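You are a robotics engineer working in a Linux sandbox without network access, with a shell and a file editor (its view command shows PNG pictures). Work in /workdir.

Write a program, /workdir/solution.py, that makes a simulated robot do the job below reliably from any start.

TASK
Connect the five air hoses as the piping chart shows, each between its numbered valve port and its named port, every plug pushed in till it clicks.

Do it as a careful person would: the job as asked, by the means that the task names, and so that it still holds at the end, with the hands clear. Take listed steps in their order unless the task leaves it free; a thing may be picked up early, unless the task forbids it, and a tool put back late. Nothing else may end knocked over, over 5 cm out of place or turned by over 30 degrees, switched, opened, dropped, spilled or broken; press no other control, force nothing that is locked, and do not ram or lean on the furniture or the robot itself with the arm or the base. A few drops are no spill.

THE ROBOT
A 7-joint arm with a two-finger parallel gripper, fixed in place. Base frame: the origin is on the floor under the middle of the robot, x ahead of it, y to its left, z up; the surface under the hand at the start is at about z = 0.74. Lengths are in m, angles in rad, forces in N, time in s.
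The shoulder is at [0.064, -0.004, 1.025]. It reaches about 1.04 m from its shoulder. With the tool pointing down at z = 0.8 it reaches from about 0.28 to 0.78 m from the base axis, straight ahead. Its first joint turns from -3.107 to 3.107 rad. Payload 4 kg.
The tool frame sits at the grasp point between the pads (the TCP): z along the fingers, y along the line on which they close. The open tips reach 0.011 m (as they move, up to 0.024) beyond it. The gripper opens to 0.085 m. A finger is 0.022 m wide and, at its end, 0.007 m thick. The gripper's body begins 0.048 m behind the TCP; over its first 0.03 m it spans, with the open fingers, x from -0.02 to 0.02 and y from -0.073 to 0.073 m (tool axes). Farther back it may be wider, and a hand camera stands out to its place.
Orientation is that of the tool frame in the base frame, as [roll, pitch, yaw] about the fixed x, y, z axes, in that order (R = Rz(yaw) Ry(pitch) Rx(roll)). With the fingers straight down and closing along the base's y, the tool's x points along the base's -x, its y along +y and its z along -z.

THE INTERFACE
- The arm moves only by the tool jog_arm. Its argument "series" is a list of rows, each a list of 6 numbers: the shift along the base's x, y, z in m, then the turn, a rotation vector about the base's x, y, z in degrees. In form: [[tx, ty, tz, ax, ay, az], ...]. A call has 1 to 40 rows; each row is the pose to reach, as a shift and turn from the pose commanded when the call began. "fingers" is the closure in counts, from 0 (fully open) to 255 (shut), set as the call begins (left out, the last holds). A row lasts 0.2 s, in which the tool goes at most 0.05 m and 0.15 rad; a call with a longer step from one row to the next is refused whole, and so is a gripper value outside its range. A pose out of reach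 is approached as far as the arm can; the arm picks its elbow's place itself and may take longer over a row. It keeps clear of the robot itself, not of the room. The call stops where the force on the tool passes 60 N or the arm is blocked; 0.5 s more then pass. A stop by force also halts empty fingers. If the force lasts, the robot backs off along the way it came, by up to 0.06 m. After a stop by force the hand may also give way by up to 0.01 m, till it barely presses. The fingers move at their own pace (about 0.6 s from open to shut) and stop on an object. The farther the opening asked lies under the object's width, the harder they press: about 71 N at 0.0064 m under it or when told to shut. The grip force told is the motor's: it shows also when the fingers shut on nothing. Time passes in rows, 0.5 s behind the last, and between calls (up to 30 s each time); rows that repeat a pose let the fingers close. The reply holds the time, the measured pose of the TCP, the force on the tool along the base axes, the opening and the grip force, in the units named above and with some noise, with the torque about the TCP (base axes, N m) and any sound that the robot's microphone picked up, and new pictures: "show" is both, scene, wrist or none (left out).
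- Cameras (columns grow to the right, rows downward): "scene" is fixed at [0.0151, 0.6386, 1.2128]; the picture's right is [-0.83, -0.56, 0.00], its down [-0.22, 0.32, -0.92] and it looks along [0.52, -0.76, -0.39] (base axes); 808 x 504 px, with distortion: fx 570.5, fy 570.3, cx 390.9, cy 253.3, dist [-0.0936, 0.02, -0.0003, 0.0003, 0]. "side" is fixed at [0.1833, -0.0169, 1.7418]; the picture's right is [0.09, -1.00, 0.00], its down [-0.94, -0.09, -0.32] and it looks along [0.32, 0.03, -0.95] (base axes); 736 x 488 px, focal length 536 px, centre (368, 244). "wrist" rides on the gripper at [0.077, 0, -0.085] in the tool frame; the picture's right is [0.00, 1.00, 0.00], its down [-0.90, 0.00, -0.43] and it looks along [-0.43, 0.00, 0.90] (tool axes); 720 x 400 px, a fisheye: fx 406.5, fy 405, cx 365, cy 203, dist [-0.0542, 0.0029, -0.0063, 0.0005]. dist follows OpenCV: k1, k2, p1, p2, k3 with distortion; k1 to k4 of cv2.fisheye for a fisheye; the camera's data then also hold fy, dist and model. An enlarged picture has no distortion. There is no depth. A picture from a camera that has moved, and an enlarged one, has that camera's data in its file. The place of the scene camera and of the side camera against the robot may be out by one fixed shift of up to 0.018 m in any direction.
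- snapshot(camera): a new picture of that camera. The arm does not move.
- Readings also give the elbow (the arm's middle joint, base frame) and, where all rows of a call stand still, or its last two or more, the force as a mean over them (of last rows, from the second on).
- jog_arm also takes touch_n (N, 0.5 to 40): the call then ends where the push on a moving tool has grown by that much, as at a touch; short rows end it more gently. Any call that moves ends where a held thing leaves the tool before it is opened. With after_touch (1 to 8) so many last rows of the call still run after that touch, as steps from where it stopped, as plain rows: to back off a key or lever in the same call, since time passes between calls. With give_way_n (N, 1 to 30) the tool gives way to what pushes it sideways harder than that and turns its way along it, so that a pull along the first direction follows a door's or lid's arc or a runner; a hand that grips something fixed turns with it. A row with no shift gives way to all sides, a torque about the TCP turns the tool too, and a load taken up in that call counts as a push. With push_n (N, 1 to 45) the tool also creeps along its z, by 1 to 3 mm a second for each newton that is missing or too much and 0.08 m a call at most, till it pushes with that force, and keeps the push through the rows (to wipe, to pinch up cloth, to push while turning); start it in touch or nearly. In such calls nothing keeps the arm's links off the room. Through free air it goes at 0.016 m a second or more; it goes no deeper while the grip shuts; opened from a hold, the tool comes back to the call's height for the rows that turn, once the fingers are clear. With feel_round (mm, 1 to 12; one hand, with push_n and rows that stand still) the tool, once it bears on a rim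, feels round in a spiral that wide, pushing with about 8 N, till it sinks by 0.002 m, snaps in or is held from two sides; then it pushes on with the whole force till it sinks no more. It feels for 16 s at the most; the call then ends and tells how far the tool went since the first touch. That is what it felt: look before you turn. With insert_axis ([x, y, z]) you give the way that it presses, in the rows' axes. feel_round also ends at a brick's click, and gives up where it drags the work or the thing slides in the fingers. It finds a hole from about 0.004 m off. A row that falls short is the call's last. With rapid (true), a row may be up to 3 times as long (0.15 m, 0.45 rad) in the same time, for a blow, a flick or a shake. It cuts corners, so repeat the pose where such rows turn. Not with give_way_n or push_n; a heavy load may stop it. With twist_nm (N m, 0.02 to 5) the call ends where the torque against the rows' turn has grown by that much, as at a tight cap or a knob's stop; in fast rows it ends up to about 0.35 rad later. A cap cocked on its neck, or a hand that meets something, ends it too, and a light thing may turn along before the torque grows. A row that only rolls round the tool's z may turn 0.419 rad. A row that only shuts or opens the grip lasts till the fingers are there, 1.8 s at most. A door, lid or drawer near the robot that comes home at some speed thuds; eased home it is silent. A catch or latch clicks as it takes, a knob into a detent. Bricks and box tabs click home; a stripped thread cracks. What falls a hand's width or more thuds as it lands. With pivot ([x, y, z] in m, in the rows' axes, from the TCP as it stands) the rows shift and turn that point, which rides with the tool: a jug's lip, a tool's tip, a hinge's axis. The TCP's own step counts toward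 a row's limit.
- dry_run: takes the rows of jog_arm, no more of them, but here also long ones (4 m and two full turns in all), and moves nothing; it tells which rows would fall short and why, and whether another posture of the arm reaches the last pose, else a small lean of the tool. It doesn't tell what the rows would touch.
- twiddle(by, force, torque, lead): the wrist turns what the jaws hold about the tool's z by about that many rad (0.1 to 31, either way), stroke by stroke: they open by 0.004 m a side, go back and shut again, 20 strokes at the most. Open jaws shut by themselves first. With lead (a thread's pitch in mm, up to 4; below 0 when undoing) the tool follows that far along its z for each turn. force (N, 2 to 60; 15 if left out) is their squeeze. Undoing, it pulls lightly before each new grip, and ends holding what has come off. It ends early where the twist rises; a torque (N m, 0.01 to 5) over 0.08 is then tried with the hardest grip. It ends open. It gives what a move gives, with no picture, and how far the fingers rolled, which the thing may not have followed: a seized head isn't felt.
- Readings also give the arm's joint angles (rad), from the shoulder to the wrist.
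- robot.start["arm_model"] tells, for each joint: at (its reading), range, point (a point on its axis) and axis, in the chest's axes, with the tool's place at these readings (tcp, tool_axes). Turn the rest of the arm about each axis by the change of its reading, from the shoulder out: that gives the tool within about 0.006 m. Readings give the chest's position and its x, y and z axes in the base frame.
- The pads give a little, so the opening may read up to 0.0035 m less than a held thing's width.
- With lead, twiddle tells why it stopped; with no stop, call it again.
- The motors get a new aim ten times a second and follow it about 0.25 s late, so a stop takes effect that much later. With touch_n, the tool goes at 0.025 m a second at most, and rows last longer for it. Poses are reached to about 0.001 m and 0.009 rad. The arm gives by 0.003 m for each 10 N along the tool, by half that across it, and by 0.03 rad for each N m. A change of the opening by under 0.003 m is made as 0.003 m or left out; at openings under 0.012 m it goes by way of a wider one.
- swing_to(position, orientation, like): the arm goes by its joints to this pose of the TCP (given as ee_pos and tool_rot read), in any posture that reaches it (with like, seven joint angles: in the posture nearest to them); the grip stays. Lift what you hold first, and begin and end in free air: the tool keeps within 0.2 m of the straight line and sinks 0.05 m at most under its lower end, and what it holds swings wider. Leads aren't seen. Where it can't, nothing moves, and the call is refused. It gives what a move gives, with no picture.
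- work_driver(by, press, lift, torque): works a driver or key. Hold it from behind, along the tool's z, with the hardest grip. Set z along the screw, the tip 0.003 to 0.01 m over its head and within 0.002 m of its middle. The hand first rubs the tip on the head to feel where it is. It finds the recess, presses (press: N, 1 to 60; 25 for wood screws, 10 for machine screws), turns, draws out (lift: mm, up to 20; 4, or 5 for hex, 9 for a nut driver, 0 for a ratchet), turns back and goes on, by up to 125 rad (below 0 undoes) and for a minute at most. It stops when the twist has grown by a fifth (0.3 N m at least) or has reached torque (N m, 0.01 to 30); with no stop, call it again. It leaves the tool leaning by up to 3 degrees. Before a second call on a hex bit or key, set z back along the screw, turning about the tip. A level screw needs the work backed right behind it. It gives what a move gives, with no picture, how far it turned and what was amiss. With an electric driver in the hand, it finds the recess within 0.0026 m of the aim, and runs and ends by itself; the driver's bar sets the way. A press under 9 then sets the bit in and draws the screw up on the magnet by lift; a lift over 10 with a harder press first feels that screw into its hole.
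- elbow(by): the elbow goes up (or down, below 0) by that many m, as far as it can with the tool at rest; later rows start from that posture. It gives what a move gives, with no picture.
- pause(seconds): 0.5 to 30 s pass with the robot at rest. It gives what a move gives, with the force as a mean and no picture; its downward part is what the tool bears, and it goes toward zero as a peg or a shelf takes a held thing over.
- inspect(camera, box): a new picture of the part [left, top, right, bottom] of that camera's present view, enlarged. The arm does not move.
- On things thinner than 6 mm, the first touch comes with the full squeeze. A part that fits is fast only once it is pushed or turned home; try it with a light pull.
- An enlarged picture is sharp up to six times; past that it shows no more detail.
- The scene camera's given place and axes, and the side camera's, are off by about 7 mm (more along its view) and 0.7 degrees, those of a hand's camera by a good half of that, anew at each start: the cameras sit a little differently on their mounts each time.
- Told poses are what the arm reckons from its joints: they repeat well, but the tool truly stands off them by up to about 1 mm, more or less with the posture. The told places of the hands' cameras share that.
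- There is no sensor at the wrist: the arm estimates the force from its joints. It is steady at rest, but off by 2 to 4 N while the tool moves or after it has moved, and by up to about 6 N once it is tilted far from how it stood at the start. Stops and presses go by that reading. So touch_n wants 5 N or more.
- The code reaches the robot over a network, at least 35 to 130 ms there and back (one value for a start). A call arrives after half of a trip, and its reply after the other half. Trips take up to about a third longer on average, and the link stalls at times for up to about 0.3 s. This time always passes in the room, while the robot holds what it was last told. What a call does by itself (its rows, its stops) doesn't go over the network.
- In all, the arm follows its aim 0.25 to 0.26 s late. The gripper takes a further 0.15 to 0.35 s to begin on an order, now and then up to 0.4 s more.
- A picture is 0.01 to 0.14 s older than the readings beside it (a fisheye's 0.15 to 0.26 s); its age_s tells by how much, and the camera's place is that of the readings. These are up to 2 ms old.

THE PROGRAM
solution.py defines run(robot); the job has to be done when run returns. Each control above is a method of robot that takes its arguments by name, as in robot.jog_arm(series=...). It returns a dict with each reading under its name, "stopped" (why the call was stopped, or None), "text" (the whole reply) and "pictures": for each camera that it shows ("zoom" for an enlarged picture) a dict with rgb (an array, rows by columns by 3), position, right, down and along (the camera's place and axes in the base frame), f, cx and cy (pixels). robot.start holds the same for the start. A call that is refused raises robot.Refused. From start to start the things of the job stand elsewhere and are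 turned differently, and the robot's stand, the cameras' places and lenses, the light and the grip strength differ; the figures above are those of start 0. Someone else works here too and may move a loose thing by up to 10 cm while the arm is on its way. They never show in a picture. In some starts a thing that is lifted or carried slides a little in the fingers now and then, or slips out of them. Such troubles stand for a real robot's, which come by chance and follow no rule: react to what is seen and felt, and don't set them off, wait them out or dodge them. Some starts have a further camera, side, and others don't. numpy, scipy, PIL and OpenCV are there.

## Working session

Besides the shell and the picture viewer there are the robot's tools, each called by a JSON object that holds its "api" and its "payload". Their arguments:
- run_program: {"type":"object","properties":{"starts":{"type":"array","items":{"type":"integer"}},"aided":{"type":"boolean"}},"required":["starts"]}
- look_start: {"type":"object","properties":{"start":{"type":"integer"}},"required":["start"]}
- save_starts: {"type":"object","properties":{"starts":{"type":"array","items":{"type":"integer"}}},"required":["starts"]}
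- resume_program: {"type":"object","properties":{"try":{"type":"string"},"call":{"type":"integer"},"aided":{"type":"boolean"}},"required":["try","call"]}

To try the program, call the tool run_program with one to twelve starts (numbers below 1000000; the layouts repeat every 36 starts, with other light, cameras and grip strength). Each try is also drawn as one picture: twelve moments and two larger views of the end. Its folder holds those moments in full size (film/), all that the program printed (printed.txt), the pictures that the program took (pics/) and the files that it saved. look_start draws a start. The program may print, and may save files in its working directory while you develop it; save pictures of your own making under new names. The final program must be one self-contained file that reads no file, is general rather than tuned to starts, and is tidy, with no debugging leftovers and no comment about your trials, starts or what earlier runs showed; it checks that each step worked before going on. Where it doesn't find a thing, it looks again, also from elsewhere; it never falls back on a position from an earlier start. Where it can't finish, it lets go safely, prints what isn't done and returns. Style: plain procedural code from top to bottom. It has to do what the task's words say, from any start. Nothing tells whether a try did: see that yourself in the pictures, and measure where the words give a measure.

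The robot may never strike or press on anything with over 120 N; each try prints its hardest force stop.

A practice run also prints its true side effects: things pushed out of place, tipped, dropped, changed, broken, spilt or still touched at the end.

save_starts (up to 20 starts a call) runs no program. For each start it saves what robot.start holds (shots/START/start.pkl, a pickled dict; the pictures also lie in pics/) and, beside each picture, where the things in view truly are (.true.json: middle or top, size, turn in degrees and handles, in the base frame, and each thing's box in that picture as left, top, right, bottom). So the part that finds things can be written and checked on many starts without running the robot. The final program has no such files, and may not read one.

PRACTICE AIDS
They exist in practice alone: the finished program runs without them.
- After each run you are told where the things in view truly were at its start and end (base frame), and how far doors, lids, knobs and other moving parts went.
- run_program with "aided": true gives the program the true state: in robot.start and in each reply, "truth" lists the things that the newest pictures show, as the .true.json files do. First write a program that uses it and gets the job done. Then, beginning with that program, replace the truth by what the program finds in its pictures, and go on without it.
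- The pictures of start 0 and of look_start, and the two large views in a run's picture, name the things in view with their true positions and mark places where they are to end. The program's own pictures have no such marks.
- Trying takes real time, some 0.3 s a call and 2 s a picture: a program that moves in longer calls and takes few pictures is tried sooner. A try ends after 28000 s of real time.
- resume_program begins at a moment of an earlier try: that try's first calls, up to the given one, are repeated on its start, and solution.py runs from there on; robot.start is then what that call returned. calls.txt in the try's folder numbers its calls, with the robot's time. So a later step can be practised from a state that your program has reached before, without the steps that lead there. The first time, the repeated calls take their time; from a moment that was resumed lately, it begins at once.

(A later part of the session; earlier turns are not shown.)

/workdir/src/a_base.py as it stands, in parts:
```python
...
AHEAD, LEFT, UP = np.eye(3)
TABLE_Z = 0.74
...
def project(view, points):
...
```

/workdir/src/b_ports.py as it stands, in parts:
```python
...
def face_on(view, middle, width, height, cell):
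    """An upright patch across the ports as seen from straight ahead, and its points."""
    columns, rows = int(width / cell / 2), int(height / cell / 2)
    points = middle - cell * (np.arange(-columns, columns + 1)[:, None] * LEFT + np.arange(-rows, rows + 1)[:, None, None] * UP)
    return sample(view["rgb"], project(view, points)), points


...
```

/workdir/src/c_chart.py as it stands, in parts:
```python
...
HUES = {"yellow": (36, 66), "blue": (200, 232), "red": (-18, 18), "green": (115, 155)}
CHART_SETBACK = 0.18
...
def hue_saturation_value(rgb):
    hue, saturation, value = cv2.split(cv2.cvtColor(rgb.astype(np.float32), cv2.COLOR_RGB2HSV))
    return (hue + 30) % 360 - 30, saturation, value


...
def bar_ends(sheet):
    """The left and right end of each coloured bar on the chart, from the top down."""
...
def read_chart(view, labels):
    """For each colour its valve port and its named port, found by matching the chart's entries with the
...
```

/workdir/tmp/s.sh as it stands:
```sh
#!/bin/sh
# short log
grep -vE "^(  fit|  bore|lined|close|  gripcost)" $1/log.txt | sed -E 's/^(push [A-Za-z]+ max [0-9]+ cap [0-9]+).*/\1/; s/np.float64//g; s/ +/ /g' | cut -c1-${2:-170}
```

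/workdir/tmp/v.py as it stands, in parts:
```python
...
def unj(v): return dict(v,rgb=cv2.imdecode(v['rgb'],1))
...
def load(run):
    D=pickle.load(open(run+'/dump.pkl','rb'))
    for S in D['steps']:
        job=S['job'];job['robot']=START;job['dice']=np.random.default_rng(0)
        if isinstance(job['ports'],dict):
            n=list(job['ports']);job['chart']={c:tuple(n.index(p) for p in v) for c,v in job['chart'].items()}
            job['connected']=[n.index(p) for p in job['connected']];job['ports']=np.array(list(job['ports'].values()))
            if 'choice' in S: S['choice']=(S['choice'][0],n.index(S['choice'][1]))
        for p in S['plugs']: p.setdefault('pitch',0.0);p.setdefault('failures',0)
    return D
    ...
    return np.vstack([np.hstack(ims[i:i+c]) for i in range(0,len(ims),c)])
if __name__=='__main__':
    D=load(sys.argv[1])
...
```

{"api": "run_program", "payload": {"starts": [2,4,6,8,9,10,11,12]}}

```text
start 2: the program ran to its end; ended at 933 s after 395 calls; force stops 0; side effects: none; picture: runs/013_start2/film.png
truly, at the start (base frame, m): yellow hose middle [0.386, 0.201, 0.744]; yellow plug middle [0.519, 0.169, 0.748], turned -113.0 degrees; yellow plug middle [0.487, 0.121, 0.748], turned -120.0 degrees; blue hose middle [0.428, 0.296, 0.744]; blue plug middle [0.559, 0.317, 0.748], turned -93.0 degrees; blue plug middle [0.555, 0.257, 0.748], turned -93.0 degrees; red hose middle [0.362, -0.006, 0.745]; red plug middle [0.479, -0.061, 0.748], turned -126.0 degrees; red plug middle [0.448, -0.112, 0.748], turned -129.0 degrees; green hose middle [0.382, 0.066, 0.745]; green plug middle [0.516, 0.059, 0.748], turned -106.0 degrees; green plug middle [0.496, 0.003, 0.748], turned -111.0 degrees; white hose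 middle [0.46, -0.158, 0.744]; white plug middle [0.595, -0.168, 0.748], turned -112.0 degrees; white plug middle [0.572, -0.224, 0.748], turned -112.0 degrees
truly, at the end (base frame, m): yellow hose middle [0.486, 0.173, 0.766]; yellow plug middle [0.604, 0.28, 0.792], turned -90.0 degrees; yellow plug middle [0.604, 0.09, 0.792], turned -90.0 degrees; blue hose middle [0.484, 0.133, 0.769]; blue plug middle [0.604, 0.18, 0.792], turned -90.0 degrees; blue plug middle [0.603, 0.045, 0.792], turned -90.0 degrees; red hose middle [0.506, -0.136, 0.774]; red plug middle [0.603, 0.0, 0.792], turned -89.0 degrees; red plug middle [0.604, -0.225, 0.792], turned -90.0 degrees; green hose middle [0.482, -0.105, 0.775]; green plug middle [0.604, -0.045, 0.792], turned -90.0 degrees; green plug middle [0.604, -0.175, 0.792], turned -91.0 degrees; white hose middle [0.492, -0.209, 0.764]; white plug middle [0.604, -0.09, 0.792], turned -90.0 degrees; white plug middle [0.605, -0.315, 0.792], turned -90.0 degrees
All five hoses are connected.
rounds 10 surveys 10

start 4: the program ran to its end; ended at 1010 s after 428 calls; force stops 0; side effects: none; picture: runs/013_start4/film.png
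truly, at the start (base frame, m): yellow hose middle [0.383, 0.139, 0.744]; yellow plug middle [0.515, 0.16, 0.748], turned -94.0 degrees; yellow plug middle [0.51, 0.1, 0.748], turned -94.0 degrees; blue hose middle [0.456, 0.312, 0.744]; blue plug middle [0.587, 0.286, 0.748], turned -114.0 degrees; blue plug middle [0.562, 0.231, 0.748], turned -114.0 degrees; red hose middle [0.465, -0.108, 0.744]; red plug middle [0.595, -0.142, 0.748], turned -115.0 degrees; red plug middle [0.565, -0.193, 0.748], turned -118.0 degrees; green hose middle [0.384, -0.013, 0.744]; green plug middle [0.512, 0.035, 0.748], turned -75.0 degrees; green plug middle [0.51, -0.025, 0.748], turned -81.0 degrees; white hose middle [0.323, -0.219, 0.744]; white plug middle [0.455, -0.231, 0.748], turned -108.0 degrees; white plug middle [0.436, -0.288, 0.748], turned -108.0 degrees
truly, at the end (base frame, m): yellow hose middle [0.486, 0.174, 0.769]; yellow plug middle [0.604, 0.28, 0.792], turned -90.0 degrees; yellow plug middle [0.604, 0.09, 0.792], turned -90.0 degrees; blue hose middle [0.483, 0.135, 0.767]; blue plug middle [0.604, 0.18, 0.792], turned -90.0 degrees; blue plug middle [0.604, 0.045, 0.792], turned -90.0 degrees; red hose middle [0.489, -0.114, 0.767]; red plug middle [0.604, 0.0, 0.792], turned -90.0 degrees; red plug middle [0.604, -0.225, 0.792], turned -91.0 degrees; green hose middle [0.48, -0.108, 0.769]; green plug middle [0.604, -0.045, 0.792], turned -90.0 degrees; green plug middle [0.604, -0.175, 0.792], turned -90.0 degrees; white hose middle [0.49, -0.206, 0.768]; white plug middle [0.604, -0.09, 0.792], turned -90.0 degrees; white plug middle [0.604, -0.315, 0.792], turned -90.0 degrees
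All five hoses are connected.
rounds 10 surveys 10

start 6: the program ran to its end; ended at 1027 s after 444 calls; force stops 0; side effects: none; picture: runs/013_start6/film.png
truly, at the start (base frame, m): yellow hose middle [0.227, 0.472, 0.744]; yellow plug middle [0.338, 0.547, 0.748], turned -69.0 degrees; yellow plug middle [0.359, 0.491, 0.748], turned -69.0 degrees; blue hose middle [0.084, 0.53, 0.744]; blue plug middle [0.2, 0.594, 0.748], turned -75.0 degrees; blue plug middle [0.216, 0.536, 0.748], turned -75.0 degrees; red hose middle [0.421, 0.165, 0.744]; red plug middle [0.425, 0.298, 0.748], turned -15.0 degrees; red plug middle [0.483, 0.283, 0.748], turned -15.0 degrees; green hose middle [0.317, 0.33, 0.744]; green plug middle [0.406, 0.429, 0.748], turned -55.0 degrees; green plug middle [0.44, 0.38, 0.748], turned -55.0 degrees; white hose middle [0.558, 0.122, 0.744]; white plug middle [0.639, 0.228, 0.748], turned -50.0 degrees; white plug middle [0.677, 0.182, 0.748], turned -50.0 degrees
truly, at the end (base frame, m): yellow hose middle [0.25, 0.506, 0.766]; yellow plug middle [0.264, 0.66, 0.792], turned -44.0 degrees; yellow plug middle [0.399, 0.526, 0.792], turned -45.0 degrees; blue hose middle [0.302, 0.465, 0.77]; blue plug middle [0.431, 0.494, 0.792], turned -44.0 degrees; blue plug middle [0.336, 0.59, 0.792], turned -45.0 degrees; red hose middle [0.462, 0.3, 0.767]; red plug middle [0.463, 0.463, 0.792], turned -45.0 degrees; red plug middle [0.622, 0.304, 0.792], turned -46.0 degrees; green hose middle [0.451, 0.298, 0.769]; green plug middle [0.495, 0.431, 0.792], turned -45.0 degrees; green plug middle [0.586, 0.339, 0.792], turned -45.0 degrees; white hose middle [0.527, 0.235, 0.768]; white plug middle [0.526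, 0.398, 0.792], turned -45.0 degrees; white plug middle [0.685, 0.24, 0.792], turned -45.0 degrees
All five hoses are connected.
rounds 10 surveys 13

start 8: the program ran to its end; ended at 967 s after 425 calls; force stops 0; side effects: none; picture: runs/013_start8/film.png
truly, at the start (base frame, m): yellow hose middle [0.217, 0.514, 0.744]; yellow plug middle [0.319, 0.599, 0.748], turned -63.0 degrees; yellow plug middle [0.346, 0.546, 0.748], turned -63.0 degrees; blue hose middle [0.118, 0.56, 0.744]; blue plug middle [0.218, 0.649, 0.748], turned -61.0 degrees; blue plug middle [0.246, 0.596, 0.748], turned -61.0 degrees; red hose middle [0.433, 0.29, 0.744]; red plug middle [0.471, 0.418, 0.748], turned -29.0 degrees; red plug middle [0.523, 0.388, 0.748], turned -29.0 degrees; green hose middle [0.309, 0.392, 0.744]; green plug middle [0.399, 0.49, 0.748], turned -55.0 degrees; green plug middle [0.433, 0.44, 0.748], turned -55.0 degrees; white hose middle [0.527, 0.13, 0.744]; white plug middle [0.543, 0.261, 0.748], turned -20.0 degrees; white plug middle [0.599, 0.241, 0.748], turned -20.0 degrees
truly, at the end (base frame, m): yellow hose middle [0.256, 0.572, 0.769]; yellow plug middle [0.265, 0.731, 0.792], turned -45.0 degrees; yellow plug middle [0.399, 0.597, 0.792], turned -45.0 degrees; blue hose middle [0.281, 0.544, 0.768]; blue plug middle [0.335, 0.661, 0.792], turned -45.0 degrees; blue plug middle [0.431, 0.565, 0.792], turned -45.0 degrees; red hose middle [0.46, 0.371, 0.77]; red plug middle [0.463, 0.533, 0.792], turned -45.0 degrees; red plug middle [0.622, 0.374, 0.792], turned -45.0 degrees; green hose middle [0.453, 0.368, 0.764]; green plug middle [0.495, 0.502, 0.792], turned -45.0 degrees; green plug middle [0.586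, 0.41, 0.792], turned -45.0 degrees; white hose middle [0.523, 0.309, 0.772]; white plug middle [0.526, 0.47, 0.792], turned -45.0 degrees; white plug middle [0.685, 0.311, 0.792], turned -45.0 degrees
All five hoses are connected.
rounds 10 surveys 10

start 9: the program ran to its end; ended at 1066 s after 444 calls; force stops 0; side effects: none; picture: runs/013_start9/film.png
truly, at the start (base frame, m): yellow hose middle [0.474, 0.113, 0.744]; yellow plug middle [0.607, 0.128, 0.748], turned -97.0 degrees; yellow plug middle [0.599, 0.069, 0.748], turned -97.0 degrees; blue hose middle [0.372, 0.173, 0.746]; blue plug middle [0.457, 0.276, 0.748], turned -51.0 degrees; blue plug middle [0.493, 0.228, 0.748], turned -52.0 degrees; red hose middle [0.466, -0.185, 0.744]; red plug middle [0.562, -0.092, 0.748], turned -59.0 degrees; red plug middle [0.593, -0.144, 0.748], turned -59.0 degrees; green hose middle [0.391, 0.079, 0.748]; green plug middle [0.517, 0.059, 0.749], turned -114.0 degrees; green plug middle [0.504, 0.004, 0.748], turned -115.0 degrees; white hose middle [0.331, -0.305, 0.744]; white plug middle [0.414, -0.201, 0.748], turned -52.0 degrees; white plug middle [0.451, -0.248, 0.748], turned -52.0 degrees
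truly, at the end (base frame, m): yellow hose middle [0.506, 0.145, 0.77]; yellow plug middle [0.604, 0.28, 0.792], turned -89.0 degrees; yellow plug middle [0.604, 0.09, 0.792], turned -90.0 degrees; blue hose middle [0.494, 0.07, 0.773]; blue plug middle [0.603, 0.18, 0.792], turned -90.0 degrees; blue plug middle [0.604, 0.045, 0.792], turned -90.0 degrees; red hose middle [0.49, -0.112, 0.765]; red plug middle [0.604, 0.0, 0.792], turned -90.0 degrees; red plug middle [0.604, -0.225, 0.792], turned -90.0 degrees; green hose middle [0.487, -0.075, 0.77]; green plug middle [0.603, -0.045, 0.792], turned -90.0 degrees; green plug middle [0.604, -0.175, 0.792], turned -91.0 degrees; white hose middle [0.49, -0.203, 0.767]; white plug middle [0.604, -0.09, 0.792], turned -90.0 degrees; white plug middle [0.605, -0.315, 0.792], turned -90.0 degrees
All five hoses are connected.
rounds 12 surveys 12

start 10: the program ran to its end; ended at 935 s after 388 calls; force stops 0; side effects: none; picture: runs/013_start10/film.png
truly, at the start (base frame, m): yellow hose middle [0.391, 0.076, 0.744]; yellow plug middle [0.519, 0.113, 0.748], turned -87.0 degrees; yellow plug middle [0.522, 0.053, 0.748], turned -87.0 degrees; blue hose middle [0.324, 0.157, 0.744]; blue plug middle [0.425, 0.244, 0.748], turned -62.0 degrees; blue plug middle [0.453, 0.191, 0.748], turned -62.0 degrees; red hose middle [0.377, -0.156, 0.744]; red plug middle [0.51, -0.142, 0.748], turned -97.0 degrees; red plug middle [0.502, -0.201, 0.748], turned -97.0 degrees; green hose middle [0.363, -0.012, 0.744]; green plug middle [0.494, 0.01, 0.748], turned -93.0 degrees; green plug middle [0.49, -0.049, 0.748], turned -93.0 degrees; white hose middle [0.413, -0.39, 0.744]; white plug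 middle [0.541, -0.353, 0.748], turned -87.0 degrees; white plug middle [0.544, -0.413, 0.748], turned -87.0 degrees
truly, at the end (base frame, m): yellow hose middle [0.438, 0.116, 0.768]; yellow plug middle [0.554, 0.23, 0.792], turned -89.0 degrees; yellow plug middle [0.554, 0.04, 0.792], turned -90.0 degrees; blue hose middle [0.432, 0.074, 0.769]; blue plug middle [0.554, 0.13, 0.792], turned -90.0 degrees; blue plug middle [0.554, -0.005, 0.792], turned -91.0 degrees; red hose middle [0.438, -0.163, 0.766]; red plug middle [0.554, -0.05, 0.792], turned -90.0 degrees; red plug middle [0.553, -0.275, 0.792], turned -90.0 degrees; green hose middle [0.43, -0.164, 0.767]; green plug middle [0.554, -0.095, 0.792], turned -90.0 degrees; green plug middle [0.554, -0.225, 0.792], turned -90.0 degrees; white hose middle [0.437, -0.251, 0.771]; white plug middle [0.553, -0.14, 0.792], turned -90.0 degrees; white plug middle [0.553, -0.365, 0.792], turned -90.0 degrees
All five hoses are connected.
rounds 10 surveys 10

start 11: the program ran to its end; ended at 940 s after 399 calls; force stops 0; side effects: none; picture: runs/013_start11/film.png
truly, at the start (base frame, m): yellow hose middle [0.346, 0.159, 0.746]; yellow plug middle [0.477, 0.132, 0.748], turned -116.0 degrees; yellow plug middle [0.451, 0.078, 0.748], turned -116.0 degrees; blue hose middle [0.415, 0.211, 0.746]; blue plug middle [0.524, 0.288, 0.748], turned -68.0 degrees; blue plug middle [0.546, 0.232, 0.748], turned -68.0 degrees; red hose middle [0.459, -0.146, 0.744]; red plug middle [0.586, -0.105, 0.748], turned -85.0 degrees; red plug middle [0.591, -0.165, 0.748], turned -85.0 degrees; green hose middle [0.458, -0.022, 0.744]; green plug middle [0.58, 0.03, 0.748], turned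 -80.0 degrees; green plug middle [0.59, -0.029, 0.748], turned -80.0 degrees; white hose middle [0.427, -0.314, 0.744]; white plug middle [0.55, -0.263, 0.748], turned -81.0 degrees; white plug middle [0.559, -0.323, 0.748], turned -81.0 degrees
truly, at the end (base frame, m): yellow hose middle [0.485, 0.179, 0.767]; yellow plug middle [0.604, 0.28, 0.792], turned -90.0 degrees; yellow plug middle [0.604, 0.09, 0.792], turned -90.0 degrees; blue hose middle [0.486, 0.137, 0.77]; blue plug middle [0.604, 0.18, 0.792], turned -90.0 degrees; blue plug middle [0.604, 0.045, 0.792], turned -90.0 degrees; red hose middle [0.489, -0.113, 0.769]; red plug middle [0.604, 0.0, 0.792], turned -90.0 degrees; red plug middle [0.604, -0.225, 0.792], turned -90.0 degrees; green hose middle [0.48, -0.108, 0.766]; green plug middle [0.604, -0.045, 0.792], turned -90.0 degrees; green plug middle [0.604, -0.175, 0.792], turned -90.0 degrees; white hose middle [0.489, -0.201, 0.771]; white plug middle [0.604, -0.09, 0.792], turned -90.0 degrees; white plug middle [0.604, -0.315, 0.792], turned -90.0 degrees
All five hoses are connected.
rounds 10 surveys 10

start 12: the program ran to its end; ended at 1092 s after 466 calls; force stops 0; side effects: none; picture: runs/013_start12/film.png
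truly, at the start (base frame, m): yellow hose middle [0.402, 0.142, 0.744]; yellow plug middle [0.533, 0.165, 0.748], turned -93.0 degrees; yellow plug middle [0.53, 0.105, 0.748], turned -93.0 degrees; blue hose middle [0.429, 0.345, 0.744]; blue plug middle [0.55, 0.29, 0.748], turned -128.0 degrees; blue plug middle [0.513, 0.242, 0.748], turned -128.0 degrees; red hose middle [0.453, -0.125, 0.744]; red plug middle [0.587, -0.12, 0.748], turned -101.0 degrees; red plug middle [0.575, -0.179, 0.748], turned -101.0 degrees; green hose middle [0.446, 0.044, 0.744]; green plug middle [0.577, 0.021, 0.748], turned -113.0 degrees; green plug middle [0.554, -0.034, 0.748], turned -113.0 degrees; white hose middle [0.396, -0.205, 0.744]; white plug middle [0.526, -0.234, 0.748], turned -115.0 degrees; white plug middle [0.501, -0.288, 0.748], turned -115.0 degrees; piping chart middle [0.828, 0.082, 0.873], turned -94.0 degrees
truly, at the end (base frame, m): yellow hose middle [0.485, 0.186, 0.767]; yellow plug middle [0.604, 0.28, 0.792], turned -90.0 degrees; yellow plug middle [0.604, 0.09, 0.792], turned -90.0 degrees; blue hose middle [0.565, 0.194, 0.8]; blue plug middle [0.604, 0.181, 0.792], turned -91.0 degrees; blue plug middle [0.604, 0.046, 0.792], turned -91.0 degrees; red hose middle [0.491, -0.102, 0.773]; red plug middle [0.604, 0.0, 0.792], turned -90.0 degrees; red plug middle [0.604, -0.225, 0.792], turned -90.0 degrees; green hose middle [0.48, -0.112, 0.767]; green plug middle [0.604, -0.045, 0.792], turned -90.0 degrees; green plug middle [0.604, -0.175, 0.792], turned -90.0 degrees; white hose middle [0.489, -0.203, 0.767]; white plug middle [0.604, -0.09, 0.792], turned -90.0 degrees; white plug middle [0.604, -0.315, 0.792], turned -90.0 degrees
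All five hoses are connected.
rounds 12 surveys 12
```

```bash
cd /workdir && python tmp/sum.py 013 && ls runs/013_start12 runs/013_start12/film
```

```text
013_start10 r4:18 r8:19 g7:27 g5:22 y0:14 y2:19 w6:13 w9:12 b3(1.6):19 b1:18 | seat fit>=0.48 x -1.3..0.3 no=0 | surveys 10 cpu 109.
013_start11 r8:20 g7:27 g5:16 r4:19 b3:20 b1:21 y0:22 y2(1.1):17 w6:21 w9:20 | seat fit>=0.46 x 0.9..1.8 no=0 | surveys 10 cpu 114.
      -1: chart None
013_start12 r8:19 r4:23 w9:12 w6 w6(1.6):20 g7:F31:33 g5(1.2) g5:11 b3:14 b1:15 y2:17 y0:15 | seat fit>=0.45 x -0.0..1.7 no=0 | surveys 12 cpu 136.
      3:  ! stopped in row 4: the held thing left the tool; the commande None [ -95.8 -226.5 819.6] [-1.5 -1. 0.6]
      6: DRAW 1.19 (array([-16., -0., 0.]), 'astride', True, 'twist 0.00')
      6:  shift [-57.1 18.3 0. ]
      6:  dragged to [-109. 35.6 791. ] w 0.0161 [-0.6 -1. -0.5]
      6:  ! stopped in row 7: the force on the tool changed by as much a None [-119. 29.8 878. ] [-0.1 -1.1 -2.4]
013_start2 w9:18 w6:27 r8:21 r4:14 y0:23 y2:20 g7:18 g5:23 b3:14 b1:22 | seat fit>=0.47 x -0.8..1.0 no=0 | surveys 10 cpu 112.
013_start4 r8:F30:25 r4:16 w6:19 w9:14 g7(1.6):25 g5:22 b3:20 b1:14 y2:23 y0(1.4):24 | seat fit>=0.47 x 0.0..1.7 no=0 | surveys 10 cpu 114.
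      0:  ! stopped in row 4: the arm was blocked; the commanded pose is None [ -24.1 -221.7 811.9] [-29.4 5.9 3.4]
013_start6 r8:F27:30 r4:24 y2:17 y0:14 w6:11 w9:14 b1(1.0):16 b3(1.9):18 g7:17 g5:24 | seat fit>=0.48 x -0.8..0.5 no=0 | surveys 13 cpu 128.
013_start8 g7:17 g5:20 b3:21 b1:15 y2:14 y0:20 r4:22 r8:F28:36 w6:24 w9:21 | seat fit>=0.48 x -0.1..1.0 no=0 | surveys 10 cpu 113.
013_start9 y0:22 y2:27 r8:18 r4:16 w9:28 w6(1.5) w6:17 g7:24 g5(1.2) g5:16 b3:21 b1:13 | seat fit>=0.47 x -0.9..0.9 no=0 | surveys 12 cpu 128.
      5: DRAW 1.48 (array([-53.8, -3.7, -0.5]), 'astride', False, 'twist 0.09')
      5: grasp True cost 1.48 lean 0.10 open 0.018 side [0. 0. 0.] slide [0. 0. 0.] w 0.0047 dz [ 0. -0.3 -0. ]
      5:  shift [ 59.1 -10.1 0. ]
      5:  dragged to [-167.5 -164.5 772.7] w 0.0047 [-0.4 -0.3 -1.4]
      8: DRAW 1.16 (array([-26., 0., 0.]), 'astride', False, 'twist 0.00')
      8: grasp True cost 1.16 lean 0.60 open 0.024 side [ -0. -12. 0.] slide [0. 0. 0.] w 0.0043 dz [ 0. -0. 1.5]
      8:  shift [-70.2 -38.4 0. ]
      8:  dragged to [-117.4 32.6 792.6] w 0.0043 [-1.1 0.4 -0.8]
runs/013_start12:
calls.txt
dump.pkl
film
film.png
log.txt
pics
printed.txt
s04_a.jpg
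s06_a.jpg
s06_b.jpg
s06_c.jpg
solution.py

runs/013_start12/film:
00_0s.png
01_57s.png
02_85s.png
03_128s.png
04_189s.png
05_268s.png
06_337s.png
07_473s.png
08_660s.png
09_872s.png
10_970s.png
11_1092s.png
```

View /workdir/runs/013_start12/film.png

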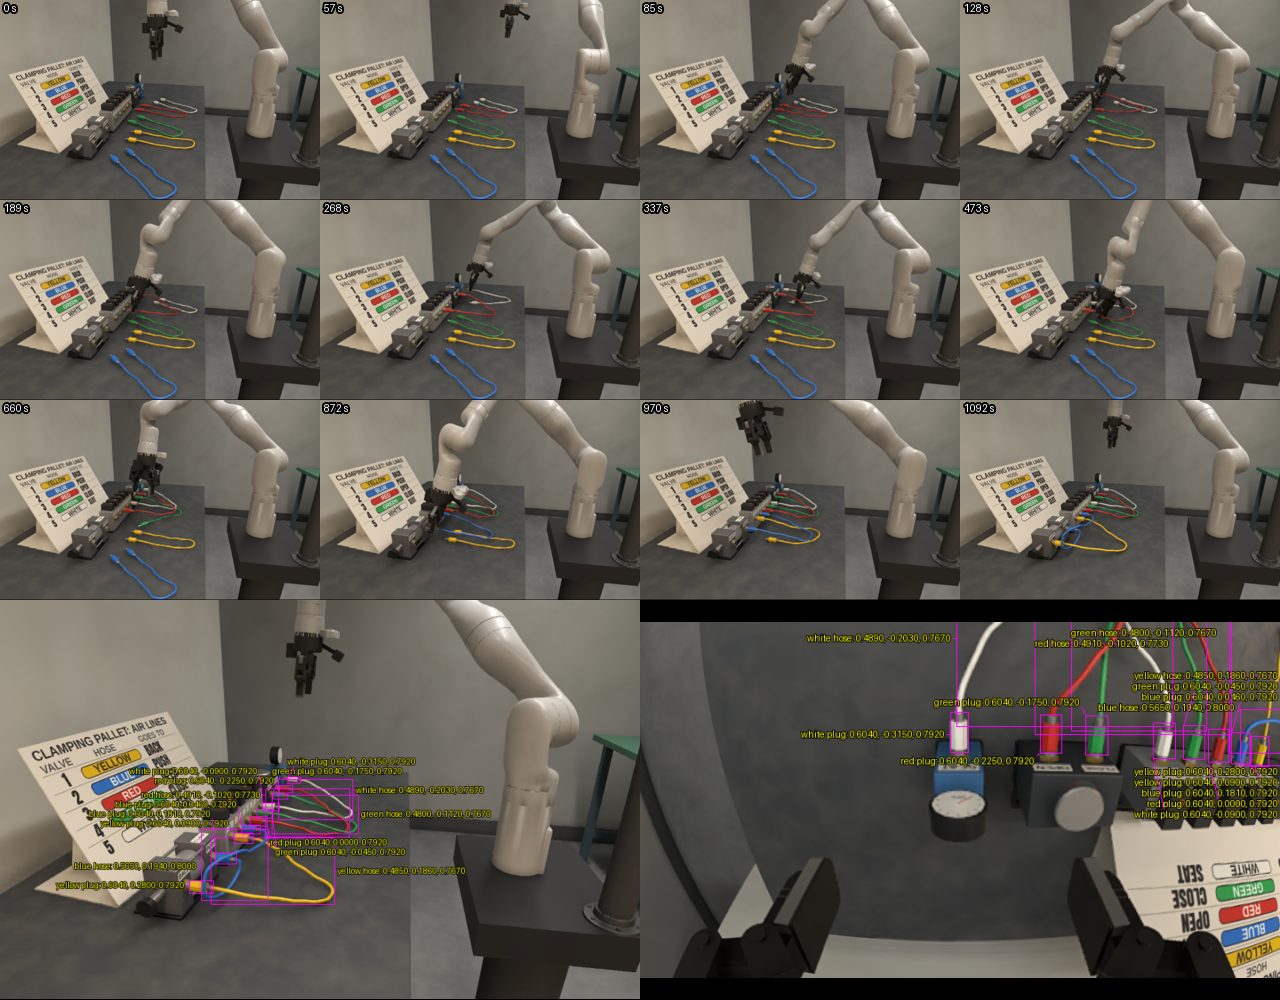

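```bash
cd /workdir && python tmp/v.py runs/013_start12 5 6 7 8 9 10 11 && cp tmp/a.png tmp/b.png && sh tmp/s.sh runs/013_start12 | tail -42; python - <<'E'
import cv2,numpy as np
a=[cv2.imread('/workdir/runs/013_start12/film/'+f) for f in ('10_970s.png','11_1092s.png')]
h,w=a[0].shape[:2];print(h,w)
cv2.imwrite('/workdir/tmp/a.png',np.hstack([cv2.resize(x[int(h*.45):int(h*.9),int(w*.15):int(w*.6)],None,fx=2.2,fy=2.2,interpolation=cv2.INTER_CUBIC) for x in a]))
E
```

```text
choice green [-36. 24. 749.5] port 5 failures 0
DRAW 1.19 (array([-16., -0., 0.]), 'astride', True, 'twist 0.00')
grasp True cost 1.19 lean 0.60 open 0.040 side [0. 0. 0.] slide [0. 0. 0.] w 0.0161 dz [-0. -0.4 -0.2]
 shift [-57.1 18.3 0. ]
 dragged to [-109. 35.6 791. ] w 0.0161 [-0.6 -1. -0.5]
 ! stopped in row 7: the force on the tool changed by as much a None [-119. 29.8 878. ] [-0.1 -1.1 -2.4]

== step 7 t 649.6 calls 254 y(-81,170,8 -5° 1.6) y(-85,110,8 -5° 1.6) b(-65,296,8 -35° 1.7) b(-103,250,8 -35° 1.7) g(-87,40,8 59° 1.6)
choice green [-88. 40. 748.] port 5 failures 0
grasp True cost 0.10 lean 0.32 open 0.024 side [0. 0. 0.] slide [0. 0. 0.] w 0.0161 dz [-0.4 0.5 -0.1]
push True max 11 cap 35

== step 8 t 730.8 calls 286 y(-83,170,9 -5° 1.6) y(-85,110,8 -5° 1.5) b(-65,296,8 -35° 1.7) b(-103,250,8 -40° 1.7)
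choice blue [-104. 250. 748.] port 3 failures 0
grasp True cost 0.64 lean 0.17 open 0.024 side [0. 0. 0.] slide [ 0. -0. 0.] w 0.0161 dz [0.1 0.1 0.1]
push True max 14 cap 33

== step 9 t 818.2 calls 319 y(-83,168,9 -5° 1.6) y(-85,110,9 -5° 1.6) b(-55,294,8 40° 1.6)
choice blue [-56. 294. 748.] port 1 failures 0
grasp True cost 0.00 lean 0.32 open 0.024 side [0. 0. 0.] slide [0. 0. 0.] w 0.0161 dz [-0.3 0.4 0.1]
push True max 15 cap 46

== step 10 t 900.5 calls 352 y(-87,110,9 -5° 1.6) y(-83,168,9 -10° 1.5)
choice yellow [-88. 110. 749.5] port 2 failures 0
grasp True cost 0.00 lean 0.31 open 0.024 side [0. 0. 0.] slide [ 0. -0. 0.] w 0.0161 dz [ 0.3 -0.7 -0. ]
push True max 17 cap 50

== step 11 t 978.9 calls 385 y(-83,168,9 -10° 1.5)
choice yellow [-84. 168. 749.5] port 0 failures 0
grasp True cost 1.00 lean 0.31 open 0.024 side [ 0. 36. 0.] slide [ 0. -0. 0.] w 0.0161 dz [-0.3 0.4 0.2]
push True max 15 cap 37
SEATED 0 True
SEATED 1 True
SEATED 2 True
SEATED 3 True
SEATED 4 True
SEATED 5 True
SEATED 6 True
SEATED 7 True
SEATED 8 True
SEATED 9 True
cpu 136.008092121
400 640
```

View /workdir/tmp/a.png

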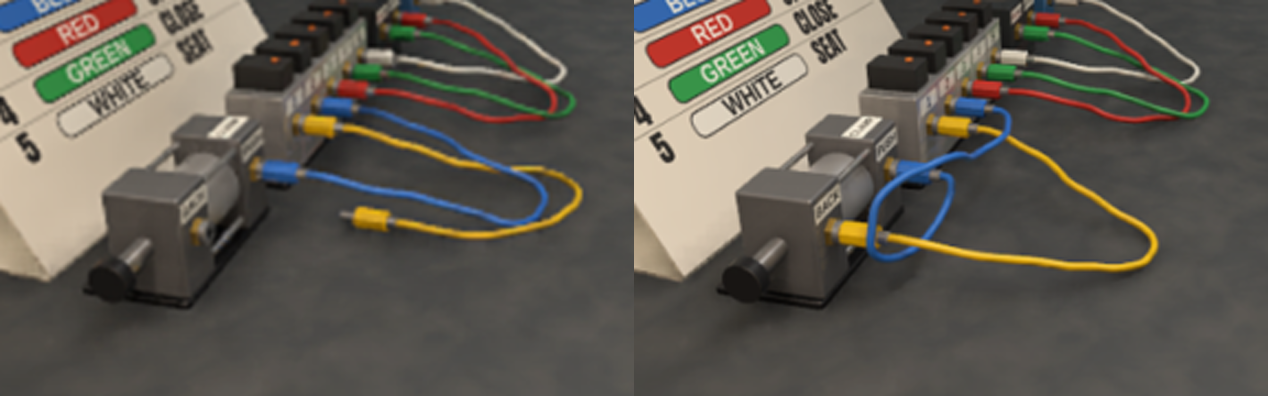

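```bash
cd /workdir && cat > tmp/h1.py <<'E'
exec(open('tmp/v.py').read().replace("__name__=='__main__'","0"))
import glob
np.set_printoptions(precision=2,suppress=True,linewidth=200)
_l=linear_sum_assignment;rec=[]
def linear_sum_assignment(c):
    e,p=_l(c);rec.append((np.min(-c[e,p]),int(np.argmin(-c[e,p])),p));return e,p
ims=[]
for run in sorted(sum((glob.glob('runs/'+a+'*') for a in sys.argv[1:]),[])):
    D=pickle.load(open(run+'/dump.pkl','rb'))
    for v,labels in D['charts']:
        v=unj(v);rec.clear();r=read_chart(v,labels)
        sheet=face_on(v, CHART_SETBACK * AHEAD + (TABLE_Z + 0.18) * UP, 0.76, 0.36, 0.0007)[0]
        print(run,len(bar_ends(sheet)),np.array([x[0] for x in rec]),rec[-1][1:] if rec else None,r is not None)
        if len(D['charts'])>1: ims.append(sheet[...,::-1])
if ims: cv2.imwrite('tmp/a.png',cv2.resize(np.vstack(ims[:4]),None,fx=.8,fy=.8))
E
python tmp/h1.py 012 013; grep "^== step" runs/013_start6/log.txt | cut -c1-260
```

```text
runs/012_start0 4 [0.27 0.35 0.34 0.23 0.82] (5, array([2, 0, 3, 1, 4, 8, 5, 7, 6, 9])) True
runs/012_start23 4 [0.31 0.35 0.33 0.26 0.79] (5, array([2, 0, 3, 1, 4, 8, 5, 7, 6, 9])) True
runs/012_start30 4 [0.35 0.33 0.3  0.23 0.79] (5, array([2, 0, 3, 1, 4, 8, 5, 7, 6, 9])) True
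runs/012_start33 4 [0.35 0.33 0.31 0.36 0.8 ] (5, array([2, 0, 3, 1, 4, 8, 5, 7, 6, 9])) True
runs/012_start35 4 [0.43 0.39 0.25 0.22 0.79] (5, array([2, 0, 3, 1, 4, 8, 5, 7, 6, 9])) True
runs/012_start5 4 [0.4  0.34 0.28 0.22 0.82] (3, array([2, 0, 3, 1, 4, 8, 5, 7, 6, 9])) True
runs/013_start10 4 [0.36 0.32 0.3  0.22 0.8 ] (5, array([2, 0, 3, 1, 4, 8, 5, 7, 6, 9])) True
runs/013_start11 4 [0.42 0.3  0.47 0.37 0.39] (9, array([3, 0, 2, 1, 4, 8, 5, 7, 6, 9])) False
runs/013_start11 4 [0.38 0.31 0.28 0.29 0.81] (5, array([2, 0, 3, 1, 4, 8, 5, 7, 6, 9])) True
runs/013_start12 4 [0.38 0.42 0.35 0.25 0.81] (5, array([2, 0, 3, 1, 4, 8, 5, 7, 6, 9])) True
runs/013_start2 4 [0.31 0.3  0.29 0.33 0.81] (5, array([2, 0, 3, 1, 4, 8, 5, 7, 6, 9])) True
runs/013_start4 4 [0.37 0.33 0.28 0.25 0.83] (5, array([2, 0, 3, 1, 4, 8, 5, 7, 6, 9])) True
runs/013_start6 4 [0.4  0.36 0.28 0.34 0.8 ] (5, array([2, 0, 3, 1, 4, 8, 5, 7, 6, 9])) True
runs/013_start8 4 [0.37 0.34 0.3  0.26 0.82] (7, array([2, 0, 3, 1, 4, 8, 5, 7, 6, 9])) True
runs/013_start9 4 [0.34 0.34 0.33 0.25 0.81] (5, array([2, 0, 3, 1, 4, 8, 5, 7, 6, 9])) True
== step 0 t 64.6 calls 17 y(-41,144,8 -25° 1.6) y(-67,90,8 -25° 1.6) b(-105,276,8 -29° 1.7) b(-135,224,8 -29° 1.7) r(-125,-145,8 29° 1.7) r(-155,-93,8 29° 1.7) g(-87,-45,8 -10° 1.6) g(-77,12,8 -10° 1.6) w(-61,-351,11 -10° 1.6) w(-55,-293,9 -5° 1.6)
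== step 1 t 190.2 calls 79 y(-67,90,8 -25° 1.6) y(-41,146,8 -25° 1.6) b(-135,224,8 -29° 1.7) b(-105,276,8 -29° 1.7) r(-153,-89,8 59° 1.7) g(-87,-45,8 -10° 1.7) g(-77,14,8 -10° 1.6) w(-61,-351,9 -5° 1.6) w(-55,-293,9 -5° 1.6)
== step 2 t 276.2 calls 114 y(-67,90,8 -29° 1.6) y(-43,144,8 -29° 1.6) b(-135,224,8 -29° 1.7) b(-107,276,8 -29° 1.7) g(-77,14,8 -5° 1.6) g(-87,-45,8 -5° 1.6) w(-61,-351,9 -10° 1.6) w(-55,-293,9 -10° 1.5)
== step 3 t 353.2 calls 147 y(-41,144,8 -20° 1.6) b(-135,224,8 -29° 1.7) b(-105,276,8 -29° 1.7) g(-77,14,8 -10° 1.6) g(-87,-45,8 -10° 1.6) w(-55,-293,9 -10° 1.6) w(-61,-351,12 -5° 1.6)
== step 4 t 435.6 calls 180 b(-135,224,8 -25° 1.5) g(-77,12,8 -10° 1.6) g(-87,-45,8 -10° 1.5) w(-55,-293,9 -5° 1.6) w(-61,-353,11 -10° 1.5)
== step 5 t 454.3 calls 185 b(-135,224,8 -29° 1.6) b(-105,276,8 -35° 1.5) g(-79,12,14 -5° 1.4) g(-85,-45,8 -10° 1.1) w(-61,-351,11 -5° 1.6) w(-55,-293,11 -5° 1.6)
== step 6 t 541.0 calls 218 b(-135,224,8 -25° 1.5) g(-77,14,8 -10° 1.6) g(-87,-45,8 -10° 1.6) w(-61,-349,9 -45° 1.6)
== step 7 t 559.3 calls 223 b(-135,224,8 -29° 1.6) g(-79,14,14 -5° 1.5) g(-85,-45,8 -5° 1.1) w(-59,-351,9 -45° 1.6)
== step 8 t 634.5 calls 255 b(-135,224,8 -25° 1.5) g(-77,14,8 -5° 1.6) g(-87,-45,8 -5° 1.5)
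== step 9 t 655.1 calls 260 b(-135,224,8 -25° 1.6) g(-79,14,14 -14° 1.5) g(-85,-45,8 -10° 1.1)
== step 10 t 742.3 calls 295 b(-85,284,8 10° 1.4) g(-77,14,8 -10° 1.6) g(-87,-45,8 -10° 1.5)
== step 11 t 837.9 calls 332 g(-77,14,8 -10° 1.6) g(-87,-45,8 -10° 1.6)
== step 12 t 922.3 calls 367 g(-69,16,8 20° 1.6)
```

View /workdir/tmp/a.png

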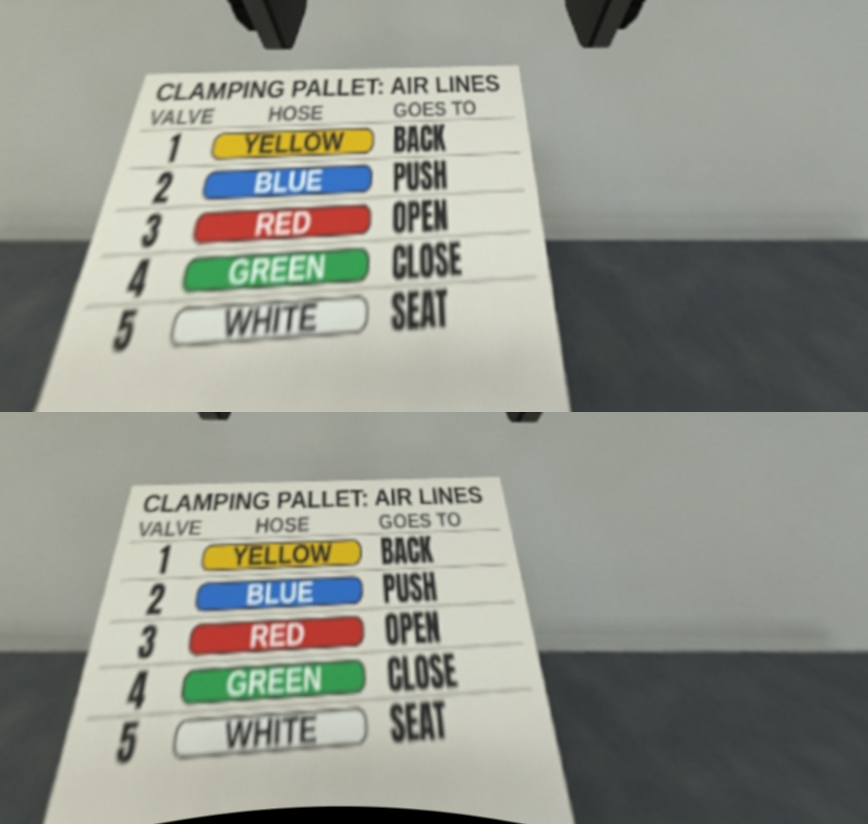

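```bash
cd /workdir && cat > tmp/h2.py <<'E'
exec(open('tmp/v.py').read().replace("__name__=='__main__'","0"))
D=pickle.load(open('runs/013_start11/dump.pkl','rb'))
v=unj(D['charts'][0][0])
sheet=face_on(v, CHART_SETBACK * AHEAD + (TABLE_Z + 0.18) * UP, 0.76, 0.36, 0.0007)[0]
print(bar_ends(sheet))
grey = sheet.mean(2)
hue, saturation, value = hue_saturation_value(sheet / np.median(sheet[grey >= np.percentile(grey, 90)], 0))
o=sheet[...,::-1].copy()
for colour, (low, high) in HUES.items():
    mask = (hue > low) & (hue < high) & (saturation > 0.42) & (value > 0.4);o[mask]=(255,0,255)
D=pickle.load(open('runs/013_start6/dump.pkl','rb'))
S=D['steps'][6]
ims=[]
for v in S['views']:
    v=unj(v);p=project(v,np.array([-0.105,0.276,0.748])).astype(int)
    if 30<p[0]<690 and 30<p[1]<370: ims.append(cv2.resize(cv2.getRectSubPix(v['rgb'],(90,90),tuple(map(float,p)))[::-1,::-1,::-1],(360,360),interpolation=cv2.INTER_CUBIC))
b=np.hstack(ims);o=o[:,:max(b.shape[1],720)]
W=max(o.shape[1],b.shape[1]);pad=lambda a:np.pad(a,((0,0),(0,W-a.shape[1]),(0,0)))
cv2.imwrite('tmp/a.png',np.vstack([pad(o),pad(b)]))
E
python tmp/h2.py
```

```text
{'yellow': array([[267.        , 183.01050094],
       [465.        , 174.87850206]]), 'blue': array([[256.        , 232.10302929],
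       [462.036     , 222.13379788]]), 'red': array([[245.        , 285.5439055 ],
       [460.        , 273.29813656]]), 'green': array([[336.        , 338.69191569],
       [458.        , 329.67609668]])}
```

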